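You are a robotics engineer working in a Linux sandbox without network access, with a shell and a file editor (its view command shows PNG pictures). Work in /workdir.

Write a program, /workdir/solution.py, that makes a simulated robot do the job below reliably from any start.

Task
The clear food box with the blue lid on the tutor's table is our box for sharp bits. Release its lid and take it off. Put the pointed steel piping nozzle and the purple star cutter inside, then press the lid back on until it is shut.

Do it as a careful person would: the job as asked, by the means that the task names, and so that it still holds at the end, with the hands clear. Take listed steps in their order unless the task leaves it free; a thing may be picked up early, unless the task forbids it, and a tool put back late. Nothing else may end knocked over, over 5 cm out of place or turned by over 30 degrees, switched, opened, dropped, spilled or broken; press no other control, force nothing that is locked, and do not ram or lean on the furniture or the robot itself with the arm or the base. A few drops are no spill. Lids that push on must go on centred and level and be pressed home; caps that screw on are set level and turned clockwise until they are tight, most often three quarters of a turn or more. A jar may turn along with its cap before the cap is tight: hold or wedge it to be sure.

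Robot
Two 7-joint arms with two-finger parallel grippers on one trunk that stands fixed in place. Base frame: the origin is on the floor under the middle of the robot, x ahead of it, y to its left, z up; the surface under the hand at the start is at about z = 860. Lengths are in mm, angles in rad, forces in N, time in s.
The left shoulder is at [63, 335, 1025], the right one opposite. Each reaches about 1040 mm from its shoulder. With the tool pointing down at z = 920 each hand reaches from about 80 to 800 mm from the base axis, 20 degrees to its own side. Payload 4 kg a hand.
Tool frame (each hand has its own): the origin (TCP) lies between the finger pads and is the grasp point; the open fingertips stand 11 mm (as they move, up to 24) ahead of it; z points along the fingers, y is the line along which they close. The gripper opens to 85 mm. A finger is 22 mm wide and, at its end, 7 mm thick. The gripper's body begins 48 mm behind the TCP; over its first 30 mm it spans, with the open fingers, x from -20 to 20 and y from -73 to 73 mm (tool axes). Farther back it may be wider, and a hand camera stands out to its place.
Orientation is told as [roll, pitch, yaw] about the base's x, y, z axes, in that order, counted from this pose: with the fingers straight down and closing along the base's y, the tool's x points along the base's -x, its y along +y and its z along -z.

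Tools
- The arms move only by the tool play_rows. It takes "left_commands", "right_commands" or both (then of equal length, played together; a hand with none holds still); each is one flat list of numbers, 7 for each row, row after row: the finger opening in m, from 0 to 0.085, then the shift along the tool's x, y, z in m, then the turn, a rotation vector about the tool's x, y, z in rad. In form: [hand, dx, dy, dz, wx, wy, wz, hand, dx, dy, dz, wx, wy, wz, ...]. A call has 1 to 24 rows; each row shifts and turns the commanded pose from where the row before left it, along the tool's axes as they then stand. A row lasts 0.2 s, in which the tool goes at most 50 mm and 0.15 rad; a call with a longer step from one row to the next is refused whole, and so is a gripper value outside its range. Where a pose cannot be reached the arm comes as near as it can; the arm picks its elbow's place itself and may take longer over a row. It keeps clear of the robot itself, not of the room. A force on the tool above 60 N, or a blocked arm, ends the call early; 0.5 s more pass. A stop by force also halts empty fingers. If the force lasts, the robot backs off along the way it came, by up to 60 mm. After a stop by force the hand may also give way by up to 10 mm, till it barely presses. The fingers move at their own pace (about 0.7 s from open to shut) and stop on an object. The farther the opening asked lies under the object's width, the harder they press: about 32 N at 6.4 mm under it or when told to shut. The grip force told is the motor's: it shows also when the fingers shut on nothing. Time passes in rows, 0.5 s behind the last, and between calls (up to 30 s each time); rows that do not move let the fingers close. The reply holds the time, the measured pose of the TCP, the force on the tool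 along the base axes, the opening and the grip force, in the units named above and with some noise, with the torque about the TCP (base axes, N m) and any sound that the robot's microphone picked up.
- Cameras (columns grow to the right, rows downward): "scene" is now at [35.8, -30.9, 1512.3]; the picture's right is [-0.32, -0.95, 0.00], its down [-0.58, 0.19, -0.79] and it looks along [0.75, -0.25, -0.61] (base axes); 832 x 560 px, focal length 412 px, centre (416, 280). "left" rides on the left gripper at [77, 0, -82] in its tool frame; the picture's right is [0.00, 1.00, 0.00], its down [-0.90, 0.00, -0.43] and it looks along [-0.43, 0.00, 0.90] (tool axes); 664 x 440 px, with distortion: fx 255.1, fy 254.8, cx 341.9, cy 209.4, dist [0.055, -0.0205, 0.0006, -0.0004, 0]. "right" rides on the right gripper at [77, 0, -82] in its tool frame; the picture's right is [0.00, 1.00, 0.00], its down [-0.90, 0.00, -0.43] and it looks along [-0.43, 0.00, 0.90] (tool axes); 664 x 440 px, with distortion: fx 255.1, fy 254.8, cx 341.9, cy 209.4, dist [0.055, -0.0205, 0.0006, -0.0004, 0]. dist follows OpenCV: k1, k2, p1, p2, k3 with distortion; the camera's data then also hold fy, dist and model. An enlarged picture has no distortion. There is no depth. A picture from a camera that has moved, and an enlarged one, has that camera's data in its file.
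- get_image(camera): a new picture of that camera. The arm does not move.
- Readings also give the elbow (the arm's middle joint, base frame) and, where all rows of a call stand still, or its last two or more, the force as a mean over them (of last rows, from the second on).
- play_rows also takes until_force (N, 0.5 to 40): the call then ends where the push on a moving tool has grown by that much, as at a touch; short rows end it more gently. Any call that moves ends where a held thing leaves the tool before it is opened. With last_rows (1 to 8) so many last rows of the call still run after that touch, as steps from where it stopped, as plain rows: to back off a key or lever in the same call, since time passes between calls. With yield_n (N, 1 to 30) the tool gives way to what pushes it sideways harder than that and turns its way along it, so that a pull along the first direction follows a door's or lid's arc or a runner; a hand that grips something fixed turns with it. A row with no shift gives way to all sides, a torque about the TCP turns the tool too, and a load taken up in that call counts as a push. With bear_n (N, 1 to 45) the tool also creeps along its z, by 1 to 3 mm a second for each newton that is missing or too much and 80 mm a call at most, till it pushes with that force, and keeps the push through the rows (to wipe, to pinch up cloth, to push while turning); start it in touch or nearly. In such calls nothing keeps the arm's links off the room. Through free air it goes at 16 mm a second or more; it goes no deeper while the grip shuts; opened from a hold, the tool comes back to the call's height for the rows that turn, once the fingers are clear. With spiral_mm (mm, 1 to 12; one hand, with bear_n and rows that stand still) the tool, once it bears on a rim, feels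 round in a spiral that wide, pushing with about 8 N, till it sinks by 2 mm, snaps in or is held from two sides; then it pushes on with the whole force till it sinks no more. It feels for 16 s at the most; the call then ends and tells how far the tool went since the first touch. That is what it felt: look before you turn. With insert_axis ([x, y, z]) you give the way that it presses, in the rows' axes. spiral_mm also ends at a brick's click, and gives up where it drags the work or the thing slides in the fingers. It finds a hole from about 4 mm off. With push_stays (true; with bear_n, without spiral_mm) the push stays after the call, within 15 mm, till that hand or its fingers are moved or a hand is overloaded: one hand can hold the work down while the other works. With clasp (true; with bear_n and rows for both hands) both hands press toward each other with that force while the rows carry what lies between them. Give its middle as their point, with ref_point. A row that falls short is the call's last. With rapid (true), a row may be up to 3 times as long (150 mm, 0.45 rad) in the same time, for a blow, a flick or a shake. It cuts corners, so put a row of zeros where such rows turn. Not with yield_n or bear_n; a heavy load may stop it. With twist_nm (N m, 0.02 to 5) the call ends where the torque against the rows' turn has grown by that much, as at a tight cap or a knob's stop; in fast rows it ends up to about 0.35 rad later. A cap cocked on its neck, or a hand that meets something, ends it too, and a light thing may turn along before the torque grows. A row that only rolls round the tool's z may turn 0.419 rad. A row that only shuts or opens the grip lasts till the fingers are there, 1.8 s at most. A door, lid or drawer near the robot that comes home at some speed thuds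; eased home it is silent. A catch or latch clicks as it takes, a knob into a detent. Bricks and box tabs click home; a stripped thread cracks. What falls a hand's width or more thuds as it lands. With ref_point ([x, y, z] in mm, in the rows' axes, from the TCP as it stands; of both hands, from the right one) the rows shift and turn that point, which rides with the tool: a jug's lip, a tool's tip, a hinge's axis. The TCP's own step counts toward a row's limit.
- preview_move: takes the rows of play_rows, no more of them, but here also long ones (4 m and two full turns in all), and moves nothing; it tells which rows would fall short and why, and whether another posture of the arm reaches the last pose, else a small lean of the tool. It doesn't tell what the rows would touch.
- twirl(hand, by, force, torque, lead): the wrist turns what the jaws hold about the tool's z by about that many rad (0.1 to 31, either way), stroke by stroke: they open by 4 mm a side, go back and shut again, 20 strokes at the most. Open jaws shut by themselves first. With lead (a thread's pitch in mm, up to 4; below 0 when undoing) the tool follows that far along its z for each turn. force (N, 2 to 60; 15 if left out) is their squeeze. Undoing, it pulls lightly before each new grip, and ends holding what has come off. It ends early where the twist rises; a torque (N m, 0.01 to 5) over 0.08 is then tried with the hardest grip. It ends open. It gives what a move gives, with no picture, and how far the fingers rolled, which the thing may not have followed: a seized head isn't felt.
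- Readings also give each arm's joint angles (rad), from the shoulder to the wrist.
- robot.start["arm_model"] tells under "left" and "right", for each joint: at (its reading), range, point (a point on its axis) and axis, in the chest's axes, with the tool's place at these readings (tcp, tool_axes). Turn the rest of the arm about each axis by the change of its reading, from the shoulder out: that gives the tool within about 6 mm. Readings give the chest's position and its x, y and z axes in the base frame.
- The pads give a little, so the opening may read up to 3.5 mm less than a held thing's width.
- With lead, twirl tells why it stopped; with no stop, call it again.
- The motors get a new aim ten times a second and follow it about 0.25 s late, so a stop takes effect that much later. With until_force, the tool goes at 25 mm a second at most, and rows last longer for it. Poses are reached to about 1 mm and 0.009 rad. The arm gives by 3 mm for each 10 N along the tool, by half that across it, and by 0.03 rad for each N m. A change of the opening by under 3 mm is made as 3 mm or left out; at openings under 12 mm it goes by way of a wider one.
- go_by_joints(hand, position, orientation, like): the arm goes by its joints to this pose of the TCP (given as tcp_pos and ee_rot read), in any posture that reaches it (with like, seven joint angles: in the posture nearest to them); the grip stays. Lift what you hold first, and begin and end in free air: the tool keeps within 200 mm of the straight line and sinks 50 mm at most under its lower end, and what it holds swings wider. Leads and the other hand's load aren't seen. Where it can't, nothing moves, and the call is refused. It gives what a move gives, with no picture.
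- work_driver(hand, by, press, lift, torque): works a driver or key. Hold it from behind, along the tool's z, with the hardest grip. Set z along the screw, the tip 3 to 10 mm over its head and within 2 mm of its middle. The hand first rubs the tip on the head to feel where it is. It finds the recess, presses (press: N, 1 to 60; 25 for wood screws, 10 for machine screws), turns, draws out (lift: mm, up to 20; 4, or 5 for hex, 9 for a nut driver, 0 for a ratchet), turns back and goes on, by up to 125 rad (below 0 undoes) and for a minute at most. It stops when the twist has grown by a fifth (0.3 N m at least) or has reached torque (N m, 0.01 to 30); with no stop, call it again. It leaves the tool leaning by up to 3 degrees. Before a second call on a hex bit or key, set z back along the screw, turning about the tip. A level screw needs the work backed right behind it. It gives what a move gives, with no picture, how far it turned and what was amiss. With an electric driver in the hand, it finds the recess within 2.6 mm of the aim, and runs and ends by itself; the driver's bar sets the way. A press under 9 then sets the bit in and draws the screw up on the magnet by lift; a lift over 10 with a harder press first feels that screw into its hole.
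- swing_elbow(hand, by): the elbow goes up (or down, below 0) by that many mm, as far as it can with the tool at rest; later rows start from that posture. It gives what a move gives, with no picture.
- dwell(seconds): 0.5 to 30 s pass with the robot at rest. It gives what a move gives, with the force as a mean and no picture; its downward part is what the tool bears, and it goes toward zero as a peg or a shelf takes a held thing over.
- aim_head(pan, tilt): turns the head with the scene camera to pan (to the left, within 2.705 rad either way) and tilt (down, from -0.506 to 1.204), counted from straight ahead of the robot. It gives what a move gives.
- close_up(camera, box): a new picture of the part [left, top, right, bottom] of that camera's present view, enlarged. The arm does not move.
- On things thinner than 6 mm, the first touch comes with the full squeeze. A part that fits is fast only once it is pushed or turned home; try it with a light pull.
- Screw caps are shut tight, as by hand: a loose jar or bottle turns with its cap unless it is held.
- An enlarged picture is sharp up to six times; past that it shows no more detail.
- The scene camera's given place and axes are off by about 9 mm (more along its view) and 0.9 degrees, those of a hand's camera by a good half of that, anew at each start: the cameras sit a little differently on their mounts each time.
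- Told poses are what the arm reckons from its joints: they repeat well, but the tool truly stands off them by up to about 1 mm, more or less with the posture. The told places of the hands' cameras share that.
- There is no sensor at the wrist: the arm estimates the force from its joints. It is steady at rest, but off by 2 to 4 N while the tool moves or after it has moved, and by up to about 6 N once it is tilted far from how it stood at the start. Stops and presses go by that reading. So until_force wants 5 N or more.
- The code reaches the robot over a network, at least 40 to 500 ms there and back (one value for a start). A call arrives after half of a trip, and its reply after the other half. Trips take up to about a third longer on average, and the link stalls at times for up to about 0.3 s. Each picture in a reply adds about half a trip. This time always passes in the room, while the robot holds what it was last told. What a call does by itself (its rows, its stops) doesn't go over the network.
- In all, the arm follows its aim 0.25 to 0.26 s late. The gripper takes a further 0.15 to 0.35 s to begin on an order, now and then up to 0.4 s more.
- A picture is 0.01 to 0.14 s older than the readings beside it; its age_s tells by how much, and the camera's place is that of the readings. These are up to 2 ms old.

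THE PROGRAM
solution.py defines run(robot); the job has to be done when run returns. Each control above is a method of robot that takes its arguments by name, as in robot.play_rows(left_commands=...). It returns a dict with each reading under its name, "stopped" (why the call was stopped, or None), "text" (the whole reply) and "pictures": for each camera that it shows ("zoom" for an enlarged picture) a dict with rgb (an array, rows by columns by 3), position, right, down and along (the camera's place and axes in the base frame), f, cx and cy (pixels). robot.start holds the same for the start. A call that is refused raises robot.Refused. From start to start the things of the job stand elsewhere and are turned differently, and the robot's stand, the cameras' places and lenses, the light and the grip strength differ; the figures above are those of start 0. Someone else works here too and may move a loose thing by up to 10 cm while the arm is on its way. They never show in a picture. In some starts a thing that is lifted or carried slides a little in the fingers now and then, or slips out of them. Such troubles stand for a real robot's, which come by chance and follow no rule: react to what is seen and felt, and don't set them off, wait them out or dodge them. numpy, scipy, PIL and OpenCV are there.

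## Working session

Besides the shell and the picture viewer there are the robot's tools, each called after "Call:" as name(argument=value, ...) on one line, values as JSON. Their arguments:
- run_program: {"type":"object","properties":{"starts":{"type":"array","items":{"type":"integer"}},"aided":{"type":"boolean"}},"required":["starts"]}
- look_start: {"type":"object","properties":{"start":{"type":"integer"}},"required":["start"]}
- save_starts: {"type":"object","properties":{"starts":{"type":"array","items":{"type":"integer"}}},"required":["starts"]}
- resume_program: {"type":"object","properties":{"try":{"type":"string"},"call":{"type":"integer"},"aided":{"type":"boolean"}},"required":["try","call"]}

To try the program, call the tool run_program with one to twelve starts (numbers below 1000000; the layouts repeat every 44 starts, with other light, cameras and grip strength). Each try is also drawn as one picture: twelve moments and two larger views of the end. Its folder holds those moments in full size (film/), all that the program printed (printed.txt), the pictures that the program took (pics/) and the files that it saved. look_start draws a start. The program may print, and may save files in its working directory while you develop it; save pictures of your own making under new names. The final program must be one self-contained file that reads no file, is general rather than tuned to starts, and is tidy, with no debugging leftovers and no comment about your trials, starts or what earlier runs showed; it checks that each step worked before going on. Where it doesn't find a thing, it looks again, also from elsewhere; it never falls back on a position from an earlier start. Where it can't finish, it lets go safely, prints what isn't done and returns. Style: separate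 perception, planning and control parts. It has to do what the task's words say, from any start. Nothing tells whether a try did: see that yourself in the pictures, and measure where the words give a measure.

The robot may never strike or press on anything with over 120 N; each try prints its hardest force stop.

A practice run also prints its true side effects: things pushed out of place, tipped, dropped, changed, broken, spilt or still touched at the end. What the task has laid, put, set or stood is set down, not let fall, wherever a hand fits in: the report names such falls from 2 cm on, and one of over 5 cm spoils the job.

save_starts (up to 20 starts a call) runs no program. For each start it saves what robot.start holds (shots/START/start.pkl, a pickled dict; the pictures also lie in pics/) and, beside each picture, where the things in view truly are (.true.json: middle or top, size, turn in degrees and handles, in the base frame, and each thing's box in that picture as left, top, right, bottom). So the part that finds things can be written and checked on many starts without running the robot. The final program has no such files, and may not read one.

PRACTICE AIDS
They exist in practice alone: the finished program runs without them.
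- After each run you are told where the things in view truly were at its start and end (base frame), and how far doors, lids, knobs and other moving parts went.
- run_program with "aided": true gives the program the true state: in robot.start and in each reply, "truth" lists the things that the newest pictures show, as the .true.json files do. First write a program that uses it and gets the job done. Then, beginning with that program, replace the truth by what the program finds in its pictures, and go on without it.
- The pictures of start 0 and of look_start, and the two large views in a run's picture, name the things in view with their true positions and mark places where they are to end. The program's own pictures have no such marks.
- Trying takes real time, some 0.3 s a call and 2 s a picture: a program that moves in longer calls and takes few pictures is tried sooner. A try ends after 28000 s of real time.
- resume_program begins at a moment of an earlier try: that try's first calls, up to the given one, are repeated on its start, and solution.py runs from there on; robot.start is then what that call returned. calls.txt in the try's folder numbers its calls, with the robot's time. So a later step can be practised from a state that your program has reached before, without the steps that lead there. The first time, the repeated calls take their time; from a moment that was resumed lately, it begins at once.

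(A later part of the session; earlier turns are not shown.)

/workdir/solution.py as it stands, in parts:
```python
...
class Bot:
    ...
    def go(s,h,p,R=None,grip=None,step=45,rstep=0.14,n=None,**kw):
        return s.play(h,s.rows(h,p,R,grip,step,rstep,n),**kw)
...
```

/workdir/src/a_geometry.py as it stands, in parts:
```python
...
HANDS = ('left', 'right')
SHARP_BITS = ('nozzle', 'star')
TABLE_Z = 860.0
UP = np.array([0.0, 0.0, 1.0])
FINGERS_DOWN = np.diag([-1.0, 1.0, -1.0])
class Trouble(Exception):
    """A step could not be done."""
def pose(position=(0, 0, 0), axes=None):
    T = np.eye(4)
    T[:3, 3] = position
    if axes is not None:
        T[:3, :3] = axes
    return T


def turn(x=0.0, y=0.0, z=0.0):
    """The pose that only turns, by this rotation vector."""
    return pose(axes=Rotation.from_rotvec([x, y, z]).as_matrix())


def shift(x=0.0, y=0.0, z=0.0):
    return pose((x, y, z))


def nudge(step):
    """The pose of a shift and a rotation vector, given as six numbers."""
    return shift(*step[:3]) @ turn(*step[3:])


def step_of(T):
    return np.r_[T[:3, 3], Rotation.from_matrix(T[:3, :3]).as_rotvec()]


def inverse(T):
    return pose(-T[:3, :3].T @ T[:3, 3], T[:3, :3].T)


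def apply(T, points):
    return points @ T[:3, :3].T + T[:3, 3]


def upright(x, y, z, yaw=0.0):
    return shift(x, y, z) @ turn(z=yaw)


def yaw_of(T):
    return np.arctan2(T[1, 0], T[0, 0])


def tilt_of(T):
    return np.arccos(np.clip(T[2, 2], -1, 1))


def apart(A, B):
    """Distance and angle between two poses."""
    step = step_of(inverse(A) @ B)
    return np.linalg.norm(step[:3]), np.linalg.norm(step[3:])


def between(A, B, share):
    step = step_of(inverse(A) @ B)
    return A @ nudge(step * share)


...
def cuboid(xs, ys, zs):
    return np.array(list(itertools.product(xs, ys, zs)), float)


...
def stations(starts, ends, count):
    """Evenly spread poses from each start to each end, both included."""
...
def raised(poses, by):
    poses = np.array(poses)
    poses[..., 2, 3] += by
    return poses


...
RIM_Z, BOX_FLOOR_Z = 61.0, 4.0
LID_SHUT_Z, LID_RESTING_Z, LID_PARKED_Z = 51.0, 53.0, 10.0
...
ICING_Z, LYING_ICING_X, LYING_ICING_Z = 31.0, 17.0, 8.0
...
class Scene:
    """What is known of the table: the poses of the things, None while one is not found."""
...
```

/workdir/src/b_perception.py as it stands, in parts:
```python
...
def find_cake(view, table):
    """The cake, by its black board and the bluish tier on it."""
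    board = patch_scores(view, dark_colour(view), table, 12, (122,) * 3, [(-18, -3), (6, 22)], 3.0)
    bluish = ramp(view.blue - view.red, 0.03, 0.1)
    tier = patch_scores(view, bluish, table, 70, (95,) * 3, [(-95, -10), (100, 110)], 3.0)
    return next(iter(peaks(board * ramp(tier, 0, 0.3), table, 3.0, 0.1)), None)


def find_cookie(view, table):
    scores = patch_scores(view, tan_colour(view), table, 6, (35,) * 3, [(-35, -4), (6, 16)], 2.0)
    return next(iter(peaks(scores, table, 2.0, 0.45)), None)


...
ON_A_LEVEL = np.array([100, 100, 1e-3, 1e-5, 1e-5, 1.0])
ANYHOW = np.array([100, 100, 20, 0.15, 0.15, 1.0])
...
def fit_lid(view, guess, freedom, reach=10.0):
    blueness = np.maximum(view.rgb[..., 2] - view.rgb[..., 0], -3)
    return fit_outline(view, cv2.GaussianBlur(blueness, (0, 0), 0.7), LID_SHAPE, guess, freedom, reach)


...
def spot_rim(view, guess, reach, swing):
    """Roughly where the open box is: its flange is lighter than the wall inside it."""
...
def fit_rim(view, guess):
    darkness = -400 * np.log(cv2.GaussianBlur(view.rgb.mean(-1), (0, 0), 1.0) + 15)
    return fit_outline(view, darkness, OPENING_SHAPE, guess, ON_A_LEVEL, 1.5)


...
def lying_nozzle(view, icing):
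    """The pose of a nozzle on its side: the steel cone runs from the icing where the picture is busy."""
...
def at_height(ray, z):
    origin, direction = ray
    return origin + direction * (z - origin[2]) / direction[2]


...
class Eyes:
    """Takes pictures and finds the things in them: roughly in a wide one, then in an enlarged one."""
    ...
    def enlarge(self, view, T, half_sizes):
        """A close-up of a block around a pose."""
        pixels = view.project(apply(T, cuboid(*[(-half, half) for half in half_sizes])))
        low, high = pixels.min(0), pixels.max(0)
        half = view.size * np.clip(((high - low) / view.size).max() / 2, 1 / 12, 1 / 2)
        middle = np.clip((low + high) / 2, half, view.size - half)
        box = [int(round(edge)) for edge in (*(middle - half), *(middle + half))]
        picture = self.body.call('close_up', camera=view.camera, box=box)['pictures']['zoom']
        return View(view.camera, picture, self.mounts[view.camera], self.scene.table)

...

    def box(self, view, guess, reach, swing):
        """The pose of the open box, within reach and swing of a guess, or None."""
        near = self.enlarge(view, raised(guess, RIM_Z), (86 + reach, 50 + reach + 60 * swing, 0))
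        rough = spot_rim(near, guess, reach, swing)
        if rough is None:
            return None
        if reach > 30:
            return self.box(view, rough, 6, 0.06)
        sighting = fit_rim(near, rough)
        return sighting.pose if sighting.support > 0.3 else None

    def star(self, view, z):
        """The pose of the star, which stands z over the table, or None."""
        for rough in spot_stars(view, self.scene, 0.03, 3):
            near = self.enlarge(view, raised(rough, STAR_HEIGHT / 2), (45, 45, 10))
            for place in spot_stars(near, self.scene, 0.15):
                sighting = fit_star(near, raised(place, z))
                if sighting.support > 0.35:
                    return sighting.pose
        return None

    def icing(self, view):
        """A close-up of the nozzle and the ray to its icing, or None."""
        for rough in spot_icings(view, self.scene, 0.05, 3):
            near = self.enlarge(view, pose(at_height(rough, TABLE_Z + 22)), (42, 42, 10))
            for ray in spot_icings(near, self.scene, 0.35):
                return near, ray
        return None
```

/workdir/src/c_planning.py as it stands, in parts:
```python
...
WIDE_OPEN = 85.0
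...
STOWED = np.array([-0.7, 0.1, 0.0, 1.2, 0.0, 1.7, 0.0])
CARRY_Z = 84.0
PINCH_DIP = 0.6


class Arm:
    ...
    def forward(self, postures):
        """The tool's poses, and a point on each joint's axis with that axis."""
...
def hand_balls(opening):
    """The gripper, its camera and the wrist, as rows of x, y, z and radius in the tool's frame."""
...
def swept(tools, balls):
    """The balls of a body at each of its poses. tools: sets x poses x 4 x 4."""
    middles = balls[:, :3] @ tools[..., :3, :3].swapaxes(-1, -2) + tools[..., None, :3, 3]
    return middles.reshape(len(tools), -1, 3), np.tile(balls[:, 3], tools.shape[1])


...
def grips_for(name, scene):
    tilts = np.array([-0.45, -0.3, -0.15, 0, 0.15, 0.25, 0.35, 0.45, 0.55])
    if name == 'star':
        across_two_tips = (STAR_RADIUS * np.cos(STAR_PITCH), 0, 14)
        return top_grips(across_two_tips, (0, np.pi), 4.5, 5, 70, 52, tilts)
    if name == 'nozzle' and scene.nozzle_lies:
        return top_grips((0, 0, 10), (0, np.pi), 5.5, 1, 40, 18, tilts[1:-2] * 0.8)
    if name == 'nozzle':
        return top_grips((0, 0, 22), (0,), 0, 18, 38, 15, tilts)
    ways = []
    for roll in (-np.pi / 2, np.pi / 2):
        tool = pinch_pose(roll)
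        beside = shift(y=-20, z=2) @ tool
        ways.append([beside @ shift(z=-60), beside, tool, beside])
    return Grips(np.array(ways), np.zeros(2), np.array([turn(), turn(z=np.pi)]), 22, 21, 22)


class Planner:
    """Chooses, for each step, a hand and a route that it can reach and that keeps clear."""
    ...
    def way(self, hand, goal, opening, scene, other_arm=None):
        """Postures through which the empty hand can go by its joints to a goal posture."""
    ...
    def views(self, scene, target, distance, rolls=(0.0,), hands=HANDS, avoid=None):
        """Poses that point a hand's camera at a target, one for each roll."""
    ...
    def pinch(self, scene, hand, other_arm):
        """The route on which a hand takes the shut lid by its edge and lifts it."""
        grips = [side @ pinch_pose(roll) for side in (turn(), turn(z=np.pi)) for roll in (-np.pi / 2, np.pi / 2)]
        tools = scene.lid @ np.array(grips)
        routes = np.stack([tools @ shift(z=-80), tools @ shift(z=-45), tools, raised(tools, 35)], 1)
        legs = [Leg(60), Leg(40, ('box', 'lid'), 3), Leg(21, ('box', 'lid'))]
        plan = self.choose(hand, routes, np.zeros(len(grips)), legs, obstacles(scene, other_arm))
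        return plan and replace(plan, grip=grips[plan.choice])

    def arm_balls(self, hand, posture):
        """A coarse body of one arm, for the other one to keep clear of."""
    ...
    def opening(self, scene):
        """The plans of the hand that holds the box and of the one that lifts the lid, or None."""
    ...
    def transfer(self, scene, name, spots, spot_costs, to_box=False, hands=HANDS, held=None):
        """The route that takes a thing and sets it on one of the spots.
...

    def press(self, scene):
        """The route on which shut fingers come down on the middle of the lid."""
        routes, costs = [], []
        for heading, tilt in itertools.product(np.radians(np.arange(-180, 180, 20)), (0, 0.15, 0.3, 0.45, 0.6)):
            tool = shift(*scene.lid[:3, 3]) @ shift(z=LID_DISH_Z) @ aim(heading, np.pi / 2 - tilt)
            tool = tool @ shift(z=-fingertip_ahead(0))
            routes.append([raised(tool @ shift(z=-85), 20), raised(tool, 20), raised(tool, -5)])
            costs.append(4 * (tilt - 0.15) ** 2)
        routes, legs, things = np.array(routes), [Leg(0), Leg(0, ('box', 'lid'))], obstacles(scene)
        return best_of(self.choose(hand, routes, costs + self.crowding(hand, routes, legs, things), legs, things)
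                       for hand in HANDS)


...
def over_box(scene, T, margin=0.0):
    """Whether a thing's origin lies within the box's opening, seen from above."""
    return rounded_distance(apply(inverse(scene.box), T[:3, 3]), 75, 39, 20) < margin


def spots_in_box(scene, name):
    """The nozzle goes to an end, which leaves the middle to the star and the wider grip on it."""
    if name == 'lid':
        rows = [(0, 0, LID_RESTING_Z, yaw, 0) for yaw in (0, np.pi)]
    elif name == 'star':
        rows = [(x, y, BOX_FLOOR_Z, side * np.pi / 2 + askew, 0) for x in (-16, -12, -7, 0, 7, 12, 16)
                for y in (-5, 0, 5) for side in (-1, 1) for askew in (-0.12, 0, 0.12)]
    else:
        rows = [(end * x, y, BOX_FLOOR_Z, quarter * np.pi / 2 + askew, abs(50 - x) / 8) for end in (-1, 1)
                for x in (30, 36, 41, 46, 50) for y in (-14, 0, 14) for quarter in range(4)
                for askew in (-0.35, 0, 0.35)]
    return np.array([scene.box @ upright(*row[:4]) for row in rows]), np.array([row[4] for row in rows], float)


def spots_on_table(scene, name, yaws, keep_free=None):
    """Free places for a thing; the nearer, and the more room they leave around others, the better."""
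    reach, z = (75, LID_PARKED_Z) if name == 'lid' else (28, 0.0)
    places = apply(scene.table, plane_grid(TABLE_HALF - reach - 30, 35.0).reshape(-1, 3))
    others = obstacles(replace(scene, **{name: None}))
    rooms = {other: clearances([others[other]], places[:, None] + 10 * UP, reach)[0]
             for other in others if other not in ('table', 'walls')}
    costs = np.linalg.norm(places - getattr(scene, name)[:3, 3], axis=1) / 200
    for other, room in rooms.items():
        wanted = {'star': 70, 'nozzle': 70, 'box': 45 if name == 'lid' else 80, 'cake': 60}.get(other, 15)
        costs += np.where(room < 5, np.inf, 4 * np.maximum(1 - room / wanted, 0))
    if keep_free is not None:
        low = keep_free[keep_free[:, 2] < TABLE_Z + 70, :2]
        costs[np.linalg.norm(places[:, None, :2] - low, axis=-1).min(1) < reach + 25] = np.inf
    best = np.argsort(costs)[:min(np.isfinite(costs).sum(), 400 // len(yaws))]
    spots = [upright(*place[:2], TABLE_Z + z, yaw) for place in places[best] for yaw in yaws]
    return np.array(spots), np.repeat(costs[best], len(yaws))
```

```bash
cd /workdir; cat > src/d_control.py <<'E'


# =====================================================================================
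# Control
# =====================================================================================

BRISK, STEADY, SLOW, CREEPING = 30.0, 15.0, 5.0, 1.5  # mm in a row
ROWS_IN_A_CALL = 24


class Body:
    """Moves the robot, and keeps its latest readings and what it has heard."""

    def __init__(self, robot):
        self.robot, self.readings = robot, dict(robot.start)
        self.openings = dict.fromkeys(HANDS, WIDE_OPEN)
        self.sounds = []

    def call(self, control, **arguments):
        try:
            reply = getattr(self.robot, control)(**arguments)
        except self.robot.Refused as refusal:
            raise Trouble(f'{control} was refused ({refusal})') from refusal
        self.readings.update(reply)
        self.sounds += re.findall(r'heard: (\w+)', reply['text'])
        return reply

    def tool(self, hand):
        axes = Rotation.from_euler('xyz', self.readings[hand + '_ee_rot']).as_matrix() @ FINGERS_DOWN
        return pose(self.readings[hand + '_tcp_pos'], axes)

    def posture(self, hand):
        return np.array(self.readings[hand + '_joint angles'], float)

    def gap(self, hand):
        return self.readings[hand + '_finger_gap']

    def holds(self, hand):
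        return self.openings[hand] == 0 and self.gap(hand) > 5

    def play(self, hand, steps, **options):
        """Play steps of the tool. Returns why they were stopped, if they were."""
        for first in range(0, len(steps), ROWS_IN_A_CALL):
            rows = [[self.openings[hand] / 1000, *(step[:3] / 1000), *step[3:]]
                    for step in steps[first:first + ROWS_IN_A_CALL]]
            reply = self.call('play_rows', **{hand + '_commands': np.ravel(rows).tolist()}, **options)
            if reply['stopped']:
                return reply['stopped']
        return None

    def steps_to(self, hand, goal, pace):
        start = self.tool(hand)
        distance, angle = apart(start, goal)
        count = int(max(distance / pace, angle / min(0.12, pace / 100))) + 1
        poses = stations(start[None], goal[None], count)[0]
        return [step_of(inverse(here) @ there) for here, there in zip(poses, poses[1:])]

    def move(self, hand, goal, pace=BRISK, exactly=False):
        """Go straight to a pose through free air."""
        for _ in range(1 + exactly):
            stopped = self.play(hand, self.steps_to(hand, goal, pace))
            if stopped:
                raise Trouble(f'the {hand} hand was stopped ({stopped})')
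            distance, angle = apart(self.tool(hand), goal)
            if distance > 10 or angle > 0.06:
                raise Trouble(f'the {hand} hand fell short of its pose')
            if distance < 0.3 and angle < 0.003:
                break

    def feel(self, hand, goal, pace=CREEPING, force=5.0):
        """Go straight to a pose until something is touched. Returns whether something was.

        The force is only an estimate, so a touch counts once a second push gets no farther.
        """
        loaded, last = self.holds(hand), None
        while self.play(hand, self.steps_to(hand, goal, pace), until_force=force):
            if loaded and not self.holds(hand):
                raise Trouble(f'the {hand} hand lost what it held')
            if last is not None and apart(last, self.tool(hand))[0] < 2:
                return True
            last = self.tool(hand)
        return False

    def jaws(self, hand, opening, step=np.zeros(6)):
        """Set the fingers' opening, and meanwhile make one small step."""
        if opening != self.openings[hand] or step.any():
            self.openings[hand] = opening
            self.play(hand, [step, np.zeros(6)] if step.any() else [step])

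    def grip(self, hand, width, leeway):
        """Shut the fingers on something of a known width."""
        self.jaws(hand, 0)
        if abs(self.gap(hand) - width) > leeway:
            raise Trouble(f'the {hand} fingers shut to {self.gap(hand):.0f} mm instead of {width:.0f}')

    def swing(self, hand, tool, posture):
        """Go by the joints to a pose, in a given posture."""
        angles = Rotation.from_matrix(tool[:3, :3] @ FINGERS_DOWN).as_euler('xyz')
        reply = self.call('go_by_joints', hand=hand, position=tool[:3, 3].tolist(),
                          orientation=angles.tolist(), like=posture.tolist())
        if reply['stopped']:
            raise Trouble(f'the {hand} arm was stopped ({reply["stopped"]})')

    def press(self, hand, force):
        """Push along the fingers with a force, starting in touch."""
        self.play(hand, [np.zeros(6)] * 5, bear_n=force)
E
cat > src/e_job.py <<'E'


# =====================================================================================
# The job
# =====================================================================================

ATTEMPTS = 30
LID_JAWS = 29.0
SYMMETRY = {'box': 2, 'lid': 2, 'star': 5}


class Job:
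    """Looks at the table, does the step that is due, and repeats that until the box is shut."""

    def __init__(self, robot):
        self.body = Body(robot)
        self.scene = Scene(table=upright(570, 0, TABLE_Z))
        self.eyes = Eyes(self.body, self.scene)
        self.planner = Planner(robot.start, self.body.posture)
        self.to_measure = [*HANDS, 'scene']
        self.lid_shut = True
        self.boxed = set()
        self.icing_rays = []

    def undone(self):
        steps = [f'the {name} is not in the box' for name in SHARP_BITS if name not in self.boxed]
        return steps + ['the lid is not shut'] * (not self.lid_shut)

    def work(self):
        for _ in range(ATTEMPTS):
            try:
                self.stow()
                if self.to_measure:
                    self.measure_cameras()
                self.survey()
                if not self.undone():
                    return
                self.next_step()
            except Trouble as trouble:
                print(f'Trouble: {trouble}.')
                self.let_go()

    def next_step(self):
        scene = self.scene
        loose = [name for name in SHARP_BITS if name not in self.boxed]
        if self.lid_shut:
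            self.open_box()
        elif lid_is_seated(scene, 8) and not loose:
            self.press_lid()
        elif not lid_is_parked(scene):
            self.park_lid()
        elif loose:
            self.put_in(loose[0])
        else:
            self.put_lid_on()

    # ---------------------------------------------------------------------------------
    # Getting about

    def travel(self, hand, goal, other_arm=None):
        """Bring the empty hand to a posture."""
        stops = self.planner.way(hand, goal, self.body.openings[hand], self.scene, other_arm)
        if stops is None:
            raise Trouble(f'there is no free way for the {hand} arm')
        for stop in stops:
            now = self.body.posture(hand)
            for posture in np.linspace(now, stop, int(np.abs(stop - now)[:6].max() / 1.2) + 2)[1:]:
                self.body.swing(hand, self.planner.arms[hand].forward(posture[None])[0][0], posture)

    def stow(self, hands=HANDS, other_arm=None):
        for hand in hands:
            if np.abs(self.body.posture(hand) - STOWED).max() > 0.15:
                self.travel(hand, STOWED, other_arm)

    def begin(self, plan, opening, other_arm=None):
        """Go to the first pose of a plan, with the other arm out of the way unless it is at work."""
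        if plan is None:
            raise Trouble('no hand has a free route')
        if other_arm is None:
            self.stow([other_hand(plan.hand)])
        self.body.jaws(plan.hand, opening)
        self.travel(plan.hand, plan.postures[0], other_arm)
        return plan

    def approach(self, name, make_plan, opening, looks=1, other_arm=None):
        """Go to a thing and look at it. Returns the plan, set right by what the hand's camera sees."""
        for _ in range(4):
            planned, lay = getattr(self.scene, name), self.scene.nozzle_lies
            plan = self.begin(make_plan(), opening(), other_arm)
            poses, self.icing_rays = plan.poses.copy(), []
            for look in range(looks):
                if look:
                    self.body.move(plan.hand, poses[look], STEADY)
                if not self.locate(name, self.eyes.look(plan.hand)):
                    raise Trouble(f'the {plan.hand} hand does not see the {name}')
                distance, angle = apart(planned, getattr(self.scene, name))
                if distance > 10 or angle > 0.2 or lay != self.scene.nozzle_lies:
                    self.body.move(plan.hand, plan.poses[0])
                    break
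                poses[:4] = getattr(self.scene, name) @ inverse(planned) @ plan.poses[:4]
            else:
                return replace(plan, poses=poses)
        raise Trouble(f'the {name} does not stay in its place')

    def let_go(self):
        """Set down whatever is held, and draw the hands back from the table."""
        for hand in sorted(HANDS, key=self.body.gap):
            try:
                if self.body.holds(hand):
                    self.body.feel(hand, raised(self.body.tool(hand), -150), SLOW)
                    self.body.jaws(hand, min(self.body.gap(hand) + 8, WIDE_OPEN))
                tool = self.body.tool(hand)
                if tool[2, 3] < TABLE_Z + 110:
                    self.body.move(hand, tool @ shift(z=-65), SLOW)
                    self.body.move(hand, raised(self.body.tool(hand), 30), STEADY)
            except Trouble as trouble:
                print(f'Trouble while letting go: {trouble}.')

    # ---------------------------------------------------------------------------------
    # Looking

    def find_table(self):
        for pan in (0, 0.2, -0.2):
            self.body.call('aim_head', pan=pan, tilt=0.88)
            view = self.eyes.look('scene')
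            table = find_table(view, self.scene.table)
            if table is not None:
                self.scene.table = table
                return
        raise Trouble('the table is not seen')

    def measure_cameras(self):
        """Find out how each camera sits on its mount, with the shut lid as the mark."""
        self.find_table()
        self.survey(('lid',))
        while self.to_measure[0] != 'scene':
            self.measure_hand_camera(self.to_measure[0])
            self.to_measure.pop(0)
        self.stow()
        sighting = self.eyes.lid(self.eyes.look('scene'), LID_SHUT_Z, ANYHOW)
        if sighting is not None:
            self.eyes.mounts['scene'] = solve_mount([sighting], self.scene.lid, [0.3, 0.3, 0.003],
                                                    [9, 9, 14] + [0.016] * 3)[0]
        self.to_measure.pop(0)
        self.find_table()

    def measure_hand_camera(self, hand):
        def rolls():
            return self.planner.views(self.scene, self.scene.lid[:3, 3] + 10 * UP, 130, (-1.1, 0, 1.1), [hand])

        plan = self.begin(rolls(), WIDE_OPEN)
        sightings = []
        for tool in plan.poses[:3]:
            self.body.move(hand, tool)
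            sightings.append(self.eyes.lid(self.eyes.look(hand), LID_SHUT_Z, ANYHOW))
        if None in sightings:
            raise Trouble(f'the {hand} hand does not see the lid')
        guess = levelled(sightings[1].pose, LID_SHUT_Z)
        mount, lid, misfit = solve_mount(sightings, guess, [30, 30, 0.2], [6, 6, 8] + [0.01] * 3)
        if misfit > 3:
            raise Trouble(f'the views of the {hand} hand do not agree')
        self.eyes.mounts[hand] = mount
        self.scene.lid, self.scene.box = lid, levelled(lid, 0)

    def survey(self, names=('lid', 'box', *SHARP_BITS)):
        """Look from the head for everything that matters; what is not seen, the hands look for."""
        scene, view = self.scene, self.eyes.look('scene')
        for name, found in [('cake', find_cake(view, scene.table)), ('cookie', find_cookie(view, scene.table))]:
            if found is not None:
                setattr(scene, name, found)
        missing = []
        for name in names:
            covered = name == 'box' and (self.lid_shut or not lid_is_parked(scene))
            if not (covered or name in self.boxed or self.locate(name, view)):
                missing.append(name)
        for name in missing:
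            self.search(name)

    def search(self, name):
        """Look for a thing with the hands' cameras: where it was last seen, then all over the table."""
        last = getattr(self.scene, name)
        targets = [] if last is None else [last[:3, 3]]
        targets += list(apply(self.scene.table, cuboid([150, -100], [0, 280, -280], [0])))
        for target in targets:
            plan = self.planner.views(self.scene, target, 190)
            if plan and self.locate(name, self.eyes.look(self.begin(plan, WIDE_OPEN).hand)):
                return
        raise Trouble(f'the {name} is not to be found')

    def locate(self, name, view):
        """Look for a thing in a picture and note its pose. Returns whether it was seen."""
        found = getattr(self, 'locate_' + name)(view)
        if found is None:
            return False
        last = getattr(self.scene, name)
        if last is not None and name in SYMMETRY:
            found = turned_like(found, last, SYMMETRY[name])
        setattr(self.scene, name, found)
        if name == 'lid' and self.lid_shut:
            self.scene.box = levelled(found, 0)
        return True

    def locate_lid(self, view):
        if self.lid_shut:
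            sighting = self.eyes.lid(view, LID_SHUT_Z, ON_A_LEVEL)
            return sighting and sighting.pose
        sighting = self.eyes.lid(view, np.clip(self.scene.lid[2, 3] - TABLE_Z, 20, 50), ANYHOW)
        if sighting and lid_is_parked(replace(self.scene, lid=sighting.pose)):
            sighting = fit_lid(sighting.view, levelled(sighting.pose, LID_PARKED_Z), ON_A_LEVEL, 6.0)
        return sighting and sighting.pose

    def locate_box(self, view):
        return self.eyes.box(view, self.scene.box)

    def locate_star(self, view):
        return self.eyes.star(view, BOX_FLOOR_Z * ('star' in self.boxed))

    def locate_nozzle(self, view):
        """Two looks from one hand tell the icing's height, and so whether the nozzle stands or lies."""
        seen = self.eyes.icing(view)
        if seen is None:
            return None
        near, ray = seen
        floor = TABLE_Z + BOX_FLOOR_Z * ('nozzle' in self.boxed)
        self.icing_rays = [*self.icing_rays, ray][-2:] if view.camera in HANDS else []
        if len(self.icing_rays) == 2:
            height = meeting_point(self.icing_rays)[0][2] - floor
            self.scene.nozzle_lies = height < (ICING_Z + LYING_ICING_Z) / 2
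        if self.scene.nozzle_lies:
            return lying_nozzle(near, at_height(ray, floor + LYING_ICING_Z))
        return upright(*at_height(ray, floor + ICING_Z)[:2], floor)

    def lid_in_hand(self, hand, grip):
        """The tool's pose in the frame of the lid that it holds."""
        guess = self.body.tool(hand) @ inverse(grip)
        view = self.eyes.look(hand)
        sighting = fit_lid(view, fit_lid(view, guess, ANYHOW, 12.0).pose, ANYHOW, 3.0)
        if sighting.support < 0.3:
            raise Trouble('the lid is not seen in the hand')
        return inverse(sighting.pose) @ self.body.tool(hand)

    # ---------------------------------------------------------------------------------
    # The lid

    def open_box(self):
        """One hand holds the box down while the other lifts the lid's edge until it lets go."""
        body, planner, scene = self.body, self.planner, self.scene
        if planner.opening(scene) is None:
            self.make_room()
            return
        hold = self.approach('lid', lambda: (planner.opening(scene) or [None])[0], lambda: WIDE_OPEN)
        holder, lifter = hold.hand, other_hand(hold.hand)
        body.move(holder, hold.poses[1], STEADY, exactly=True)
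        body.move(holder, hold.poses[2], SLOW)
        body.grip(holder, 77, 5)
        width, holding_arm = body.gap(holder), planner.arm_balls(holder, body.posture(holder))

        pinch = self.approach('lid', lambda: planner.pinch(scene, lifter, holding_arm), lambda: 40,
                              other_arm=holding_arm)
        body.move(lifter, pinch.poses[1], STEADY, exactly=True)
        body.move(lifter, pinch.poses[2], SLOW)
        body.grip(lifter, 20.5, 4)
        self.lid_shut = False
        stuck = body.feel(lifter, raised(body.tool(lifter), 25), force=25.0)
        if stuck or abs(body.gap(holder) - width) > 3:
            self.lid_shut = True
            raise Trouble('the lid has not come off')

        body.jaws(holder, WIDE_OPEN)
        body.move(holder, hold.poses[1], SLOW)
        body.move(holder, hold.poses[0], STEADY)
        self.stow([holder], planner.arm_balls(lifter, body.posture(lifter)))
        self.lay_lid_down(lifter, pinch.grip)

    def make_room(self):
        """Set aside a sharp bit that is in the way of the hands that open the box."""
        for names in (['nozzle'], ['star'], SHARP_BITS):
            plans = self.planner.opening(replace(self.scene, **dict.fromkeys(names)))
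            if plans:
                hands = np.vstack([swept(plan.poses[None], hand_balls(WIDE_OPEN))[0][0] for plan in plans])
                self.set_aside(min(names, key=lambda name: apart(getattr(self.scene, name), self.scene.box)[0]),
                               keep_free=hands)
                return
        raise Trouble('the hands cannot get at the box')

    def take_lid(self, make_plan):
        """Slide one finger under the loose lid's skirt, pinch the edge and lift it."""
        body = self.body
        plan = self.approach('lid', make_plan, lambda: LID_JAWS)
        hand, upward = plan.hand, lid_jaws_shift(plan.poses[2])
        beside, under = (plan.poses[k] @ upward for k in (1, 2))
        body.move(hand, raised(beside, 3), STEADY, exactly=True)
        if lid_is_parked(self.scene):
            if not body.feel(hand, raised(beside, -9), 1.0):
                raise Trouble('the table is not felt')
            under[2, 3] = beside[2, 3] = body.tool(hand)[2, 3] + 1.0
            body.move(hand, beside, SLOW, exactly=True)
        body.move(hand, under, CREEPING)
        body.grip(hand, 20.5, 4)
        body.move(hand, raised(body.tool(hand), 12), SLOW)
        return plan

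    def park_lid(self):
        def parking():
            return self.planner.transfer(self.scene, 'lid', *spots_on_table(self.scene, 'lid'))

        plan = self.take_lid(parking)
        self.lay_lid_down(plan.hand, plan.grip)

    def replan_lid(self, hand, grip, spots, to_box=False):
        """The route for the lid as it now sits in the fingers."""
        held = self.lid_in_hand(hand, grip)
        self.scene.lid = self.body.tool(hand) @ inverse(held)
        plan = self.planner.transfer(self.scene, 'lid', *spots(self.scene, 'lid'), to_box, [hand], held)
        if plan is None:
            raise Trouble('there is no free route for the lid')
        return plan

    def lay_lid_down(self, hand, grip):
        plan = self.replan_lid(hand, grip, spots_on_table)
        self.carry(plan)
        self.body.move(hand, raised(plan.poses[5], 15), STEADY)
        self.body.feel(hand, raised(plan.poses[5], -1))
        self.release_lid(hand, plan.spot)

    def release_lid(self, hand, spot):
        self.scene.lid = spot
        self.body.jaws(hand, LID_JAWS, step_of(lid_jaws_shift(self.body.tool(hand))))
        self.body.move(hand, spot @ shift(y=-20, z=1) @ inverse(spot) @ self.body.tool(hand), SLOW)
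        self.body.move(hand, self.body.tool(hand) @ shift(z=-75), STEADY)

    def put_lid_on(self):
        """Hook the lid's far edge over the rim, draw it snug, and lower the near edge."""
        body, scene = self.body, self.scene

        def closing(hands=HANDS):
            return self.planner.transfer(scene, 'lid', *spots_in_box(scene, 'lid'), True, hands)

        hands = [plan.hand for plan in [closing()] if plan]
        hand = self.begin(self.planner.views(scene, scene.box[:3, 3] + RIM_Z * UP, 110, hands=hands), WIDE_OPEN).hand
        if not self.locate('box', self.eyes.look(hand)):
            raise Trouble('the open box is not seen')
        plan = self.take_lid(lambda: closing([hand]))
        plan = self.replan_lid(hand, plan.grip, spots_in_box, True)
        self.carry(plan)
        held = self.lid_in_hand(hand, plan.grip)
        over, hooked, snug, lowered = (lid @ held for lid in hooking(plan.spot))
        body.move(hand, over, SLOW, exactly=True)
        if body.feel(hand, hooked) and apart(body.tool(hand), hooked)[0] > 3:
            body.move(hand, raised(body.tool(hand), 25), SLOW)
            self.lay_lid_down(hand, held)
            raise Trouble('the lid does not go over the rim')
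        body.move(hand, snug, CREEPING)
        body.feel(hand, lowered)
        self.release_lid(hand, plan.spot)

    def press_lid(self):
        """Press the lid's middle with shut fingers until it snaps home."""
        body, scene = self.body, self.scene
        plan = self.approach('lid', lambda: self.planner.press(scene), lambda: WIDE_OPEN)
        hand = plan.hand
        if not lid_is_seated(scene, 4):
            self.park_lid()
            return
        body.jaws(hand, 0)
        body.move(hand, plan.poses[1], STEADY)
        if not body.feel(hand, plan.poses[2]):
            raise Trouble('the lid is not felt')
        body.sounds.clear()
        for force in (25.0, 40.0):
            if 'snap' not in body.sounds:
                body.press(hand, force)
        body.move(hand, plan.poses[1], SLOW)
        body.move(hand, plan.poses[0], STEADY)
        body.jaws(hand, WIDE_OPEN)
        seen = self.locate('lid', self.eyes.look(hand))
        self.lid_shut = 'snap' in body.sounds or (seen and lid_is_seated(scene, 1))
        if not self.lid_shut:
            self.park_lid()

    # ---------------------------------------------------------------------------------
    # The sharp bits

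    def take(self, name, make_plan):
        body = self.body
        plan = self.approach(name, make_plan, lambda: grips_for(name, self.scene).opening, looks=2)
        body.move(plan.hand, plan.poses[1], SLOW)
        body.feel(plan.hand, plan.poses[2], SLOW, 8.0)
        body.grip(plan.hand, grips_for(name, self.scene).width, 6)
        return plan

    def carry(self, plan):
        for tool in plan.poses[3:5]:
            self.body.move(plan.hand, tool, STEADY)
            if not self.body.holds(plan.hand):
                raise Trouble(f'the {plan.hand} hand lost what it held')

    def set_down(self, name, plan, floor):
        """Lower a thing until it touches, let go of it and draw back upwards."""
        body, hand = self.body, plan.hand
        down = raised(plan.poses[5], TABLE_Z + floor - plan.spot[2, 3])
        body.move(hand, plan.poses[4], SLOW, exactly=True)
        if not body.feel(hand, raised(down, 12), SLOW):
            body.feel(hand, raised(down, -1.5))
        if body.tool(hand)[2, 3] - down[2, 3] > 25:
            body.move(hand, plan.poses[4], SLOW)
            return False
        body.jaws(hand, body.gap(hand) + 6)
        body.move(hand, plan.poses[6], SLOW)
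        setattr(self.scene, name, levelled(plan.spot, floor))
        return True

    def set_aside(self, name, **wishes):
        def aside():
            return self.planner.transfer(self.scene, name, *spots_on_table(self.scene, name, **wishes))

        plan = self.take(name, aside)
        self.carry(plan)
        if not self.set_down(name, plan, 0):
            raise Trouble(f'something is in the way under the {name}')

    def put_in(self, name):
        scene, planner = self.scene, self.planner
        if planner.into_box(scene, name) is None:
            self.set_aside(name, near=scene.box)
            return
        plan = self.take(name, lambda: planner.into_box(scene, name))
        for _ in range(3):
            planned = scene.box
            self.carry(plan)
            if not self.locate('box', self.eyes.look(plan.hand)):
                self.locate('box', self.eyes.look('scene'))
            moved = scene.box @ inverse(planned)
            close = apart(planned, scene.box)[0] < 10
            if close and self.set_down(name, replace(plan, poses=moved @ plan.poses, spot=moved @ plan.spot),
                                       BOX_FLOOR_Z):
                break
            setattr(scene, name, self.body.tool(plan.hand) @ inverse(plan.grip))
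            plan = planner.into_box(scene, name, [plan.hand], plan.grip)
            if plan is None:
                raise Trouble(f'there is no free route for the {name}')
        else:
            raise Trouble(f'the {name} does not go into the box')
        self.boxed.add(name)
        self.icing_rays = []
        seen = self.locate(name, self.eyes.look(plan.hand))
        if not (seen and over_box(scene, getattr(scene, name), 5)):
            self.boxed.remove(name)


def run(robot):
    job = Job(robot)
    job.work()
    undone = job.undone()
    print('Not done: ' + ', '.join(undone) + '.' if undone else 'Done: both sharp bits are in the shut box.')
E
python - <<'E'
p=open('src/c_planning.py').read()
p=p.replace('''    def press(self, scene):''','''    def into_box(self, scene, name, hands=HANDS, held=None):
        """The route into the box; where the hand does not fit down to the floor, as deep as it does."""
        spots, costs = spots_in_box(scene, name)
        for short in (0, 7, 14):
            plan = self.transfer(scene, name, raised(spots, short), costs, True, hands, held)
            if plan:
                return plan
        return None

    def press(self, scene):''')
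p=p.replace('''def spots_in_box(''','''def other_hand(hand):
    return HANDS[1 - HANDS.index(hand)]


def lid_is_parked(scene):
    return abs(scene.lid[2, 3] - TABLE_Z - LID_PARKED_Z) < 10 and tilt_of(scene.lid) < 0.12


def lid_is_seated(scene, leeway):
    """Whether the lid lies on the box, nowhere more than so much higher than when it is shut."""
    corners = apply(scene.lid, cuboid([-60, 60], [-35, 35], [0]))
    heights = corners[:, 2] - TABLE_Z - LID_SHUT_Z
    return over_box(scene, scene.lid) and heights.min() > -10 and heights.max() < leeway


def lid_jaws_shift(tool):
    """The shift that keeps the lower finger in its place when the jaws open from the lid's edge."""
    return shift(y=np.sign(tool[2, 1]) * (LID_JAWS - 21) / 2)


def hooking(seat):
    """The lid's poses on its way to a seat: over it, far edge down, drawn snug, near edge down."""
    def hinged(y, z, angle):
        return seat @ shift(y=46 + y, z=z) @ turn(x=-angle) @ shift(y=-46)

    return hinged(3.5, 22, 0.2), hinged(3.5, 2, 0.2), hinged(-1.5, 2, 0.2), hinged(-1.5, 1, 0.03)


def spots_in_box(''')
p=p.replace('''def spots_on_table(scene, name, yaws, keep_free=None):
    """Free places for a thing; the nearer, and the more room they leave around others, the better."""
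    reach, z = (75, LID_PARKED_Z) if name == 'lid' else (28, 0.0)
''','''def spots_on_table(scene, name, near=None, keep_free=None):
    """Free places for a thing; the nearer, and the more room they leave around others, the better."""
    thing = getattr(scene, name)
    reach, z = (75, LID_PARKED_Z) if name == 'lid' else (28, 0.0)
    yaws = yaw_of(thing) + np.arange(-3, 4) * 0.35 if name == 'lid' else np.radians(np.arange(0, 360, 45))
''')
p=p.replace("costs = np.linalg.norm(places - getattr(scene, name)[:3, 3], axis=1) / 200","costs = np.linalg.norm(places - (thing if near is None else near)[:3, 3], axis=1) / 200")
p=p.replace("PINCH_DIP = 0.6\n","PINCH_DIP = 0.6\nLID_JAWS = 29.0\n")
p=p.replace("ways.append([beside @ shift(z=-60), beside, tool, beside])","ways.append([beside @ shift(z=-75), beside, tool, beside])")
p=p.replace('''        return plan and replace(plan, grip=grips[plan.choice])''','''        return plan and replace(plan, grip=grips[plan.choice % 2])''')
open('src/c_planning.py','w').write(p)
j=open('src/e_job.py').read().replace("LID_JAWS = 29.0\n","");open('src/e_job.py','w').write(j)
g=open('src/a_geometry.py').read()
g=g.replace('''def between(A, B, share):
    step = step_of(inverse(A) @ B)
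    return A @ nudge(step * share)
''','''def levelled(T, z):
    """The level pose at the same place, z over the table."""
    return upright(*T[:2, 3], TABLE_Z + z, yaw_of(T))


def turned_like(T, other, symmetry):
    """Of the poses in which a symmetric thing looks the same, the one nearest to another pose."""
    pitch = 2 * np.pi / symmetry
    return T @ turn(z=np.round(yaw_of(inverse(T) @ other) / pitch) * pitch)
''')
open('src/a_geometry.py','w').write(g)
s=open('src/b_perception.py').read()
a=s.index("    def box(self");b=s.index("    def star(self")
s=s[:a]+'''    def box(self, view, last):
        """The pose of the open box, in the neighbourhood of where it last was, or None."""
        rough = spot_rim(self.enlarge(view, raised(last, RIM_Z), (200, 170, 0)), last, 120, 0.8)
        if rough is None:
            return None
        sighting = fit_rim(self.enlarge(view, raised(rough, RIM_Z), (92, 56, 0)), rough)
        return sighting.pose if sighting.support > 0.25 else None

'''+s[b:]
s=s.replace('''        middle = np.clip((low + high) / 2''','''        if half[0] > 0.4 * view.size[0]:
            return view
        middle = np.clip((low + high) / 2''')
open('src/b_perception.py','w').write(s)
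E
cat > dev/debug.py <<'E'


# ---- development only
import builtins, time, traceback, sys
np.set_printoptions(suppress=True, precision=1, linewidth=200)
_log = open('log.txt', 'w')
_clock = [0.0]
def log(*a): builtins.print('%6.1f' % _clock[0], *a, file=_log, flush=True)
def print(*a):
    log('PRINT', *a); builtins.print(str(a[0])[:150])
def fmt(T):
    if T is None: return 'None'
    return '(%.1f %.1f %.1f y%.1f t%.1f)' % (*T[:3, 3], np.degrees(yaw_of(T)), np.degrees(tilt_of(T)))
_truth = {}
_NAMES = {'food box': 'box', 'used piping nozzle': 'nozzle', 'star cookie cutter': 'star', 'lid': 'lid'}
_ncall = [0]
_call = Body.call
def call(self, control, **kw):
    reply = _call(self, control, **kw); _clock[0] = reply.get('clock', 0); _ncall[0] += 1
    T = reply.get('truth')
    if T:
        for t in (T.get('things', T) if isinstance(T, dict) else T):
            if t['name'] in _NAMES: _truth[_NAMES[t['name']]] = (t['centre'], t.get('yaw'), t.get('tilt'), round(_clock[0]))
    h = kw.get('hand') or next((x for x in HANDS if x + '_commands' in kw), None)
    extra = [l for l in reply['text'].split('\n') if not l.startswith(('left_', 'right_', 'chest', 'head ', 'clock', 'stopped')) and 'allow a turn' not in l and l.strip()]
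    if h:
        log('   #%d' % _ncall[0], control[:4], h[0], len(kw.get(h + '_commands', [])) // 7, {k: v for k, v in kw.items() if k in ('until_force', 'bear_n')} or '', reply[h + '_tcp_pos'], reply[h + '_ee_rot'], 'F', reply[h + '_contact_force'], 'gap', reply[h + '_finger_gap'], ('STOP ' + reply['stopped'][:90]) if reply['stopped'] else '', [e[:120] for e in extra] or '')
    return reply
Body.call = call
def wrap(cls, name, show=None):
    f = getattr(cls, name)
    def g(self, *a, **k):
        if show is None: log('>>', name, *[x for x in a if isinstance(x, str)], '#%d' % _ncall[0])
        r = f(self, *a, **k)
        if show: show(self, r, *a, **k)
        return r
    setattr(cls, name, g)
for _n in 'open_box make_room take_lid park_lid lay_lid_down put_lid_on press_lid set_aside put_in let_go search survey set_down'.split(): wrap(Job, _n)
wrap(Job, 'locate', lambda s, r, name, view: log(' = ', name, view.camera, r and fmt(getattr(s.scene, name)), 'LIES' if name == 'nozzle' and s.scene.nozzle_lies else '', 'truth', _truth.get(name)))
wrap(Job, 'lid_in_hand', lambda s, r, hand, grip: log(' =  in hand', step_of(grip @ inverse(r)) * [1, 1, 1, 57.3, 57.3, 57.3], fmt(s.body.tool(hand) @ inverse(r)), _truth.get('lid')))
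wrap(Job, 'begin', lambda s, r, *a, **k: log(' -  plan', r.hand, 'cost %.1f' % r.cost, fmt(r.spot), r.postures[0].round(2).tolist(), s.body.posture(r.hand).round(2).tolist()))
_solve = solve_mount
def solve_mount(*a):
    r = _solve(*a); log(' =  mount', step_of(r[0]) * [1, 1, 1, 1000, 1000, 1000], fmt(r[1]), 'misfit %.2f' % r[2], [round(float(s.support), 2) for s in a[0]], _truth.get('lid')); return r
_fit = fit_outline
def fit_outline(view, image, shape, *a, **k):
    r = _fit(view, image, shape, *a, **k); _supports.append(round(float(r.support), 2)); return r
_supports = []
for _n in ('lid', 'box', 'star'):
    def _show(s, r, *a, _n=_n, **k):
        log('      fit', _n, _supports[-4:]); _supports.clear()
    wrap(Eyes, _n, _show)
_meet = meeting_point
def meeting_point(rays):
    r = _meet(rays); log('      icing', r[0], '%.1f' % r[1]); return r
_run = run
def run(robot):
    t = time.process_time()
    try: _run(robot)
    except BaseException:
        log(traceback.format_exc()); raise
    log('END cpu %.0f calls %d' % (time.process_time() - t, _ncall[0]))
E
cat > build.sh <<'E'
#!/bin/bash
cd /workdir
cat src/[a-z]_*.py > solution.py
[ "$1" = final ] || cat dev/debug.py "$@" >> solution.py
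python -m py_compile solution.py
E
chmod +x build.sh; echo "ATTEMPTS = 8" > /tmp/att.py; ./build.sh /tmp/att.py; wc solution.py
```

```text
 1764  9595 83131 solution.py
```

Call:
run_program(starts=[6], aided=true)

```text
start 6: the program ran to its end; ended at 152 s after 99 calls; force stops 0; side effects: none; picture: runs/019_start6/film.png
truly, at the start (base frame, mm): food box middle [630.0, 28.0, 890.0], turned 90.0 degrees; used piping nozzle middle [728.0, 204.0, 881.0], turned -17.0 degrees; star cookie cutter middle [472.0, -373.0, 870.0], turned -94.0 degrees; right tutor socket switch middle [272.0, 77.0, 931.0], turned to -7.0 degrees (shut -7.0, open 7.0); left tutor socket switch middle [272.0, 33.0, 931.0], turned to -7.0 degrees (shut -7.0, open 7.0); lid middle [630.0, 28.0, 919.0], turned 90.0 degrees; two-tier marbled cake middle [525.0, 435.0, 991.0], turned 90.0 degrees; plain cookie middle [410.0, -122.0, 864.0], turned 90.0 degrees
truly, at the end (base frame, mm): food box middle [630.0, 29.0, 890.0], turned 90.0 degrees; used piping nozzle middle [728.0, 204.0, 881.0], turned -17.0 degrees; star cookie cutter middle [472.0, -373.0, 870.0], turned -94.0 degrees; two-tier marbled cake middle [525.0, 435.0, 991.0], turned 90.0 degrees
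truly, parts that move: right tutor socket switch turns from -7 (shut) to 7 (open) degrees: -7 at the start, -7 to -7 on the way, -7 at the end; left tutor socket switch turns from -7 (shut) to 7 (open) degrees: -7 at the start, -7 to -7 on the way, -7 at the end
Trouble: no hand has a free route.
Trouble: no hand has a free route.
Trouble: no hand has a free route.
Trouble: no hand has a free route.
Trouble: no hand has a free route.
Trouble: no hand has a free route.
Trouble: no hand has a free route.
Not done: the nozzle is not in the box, the star is not in the box, the lid is not shut.
```

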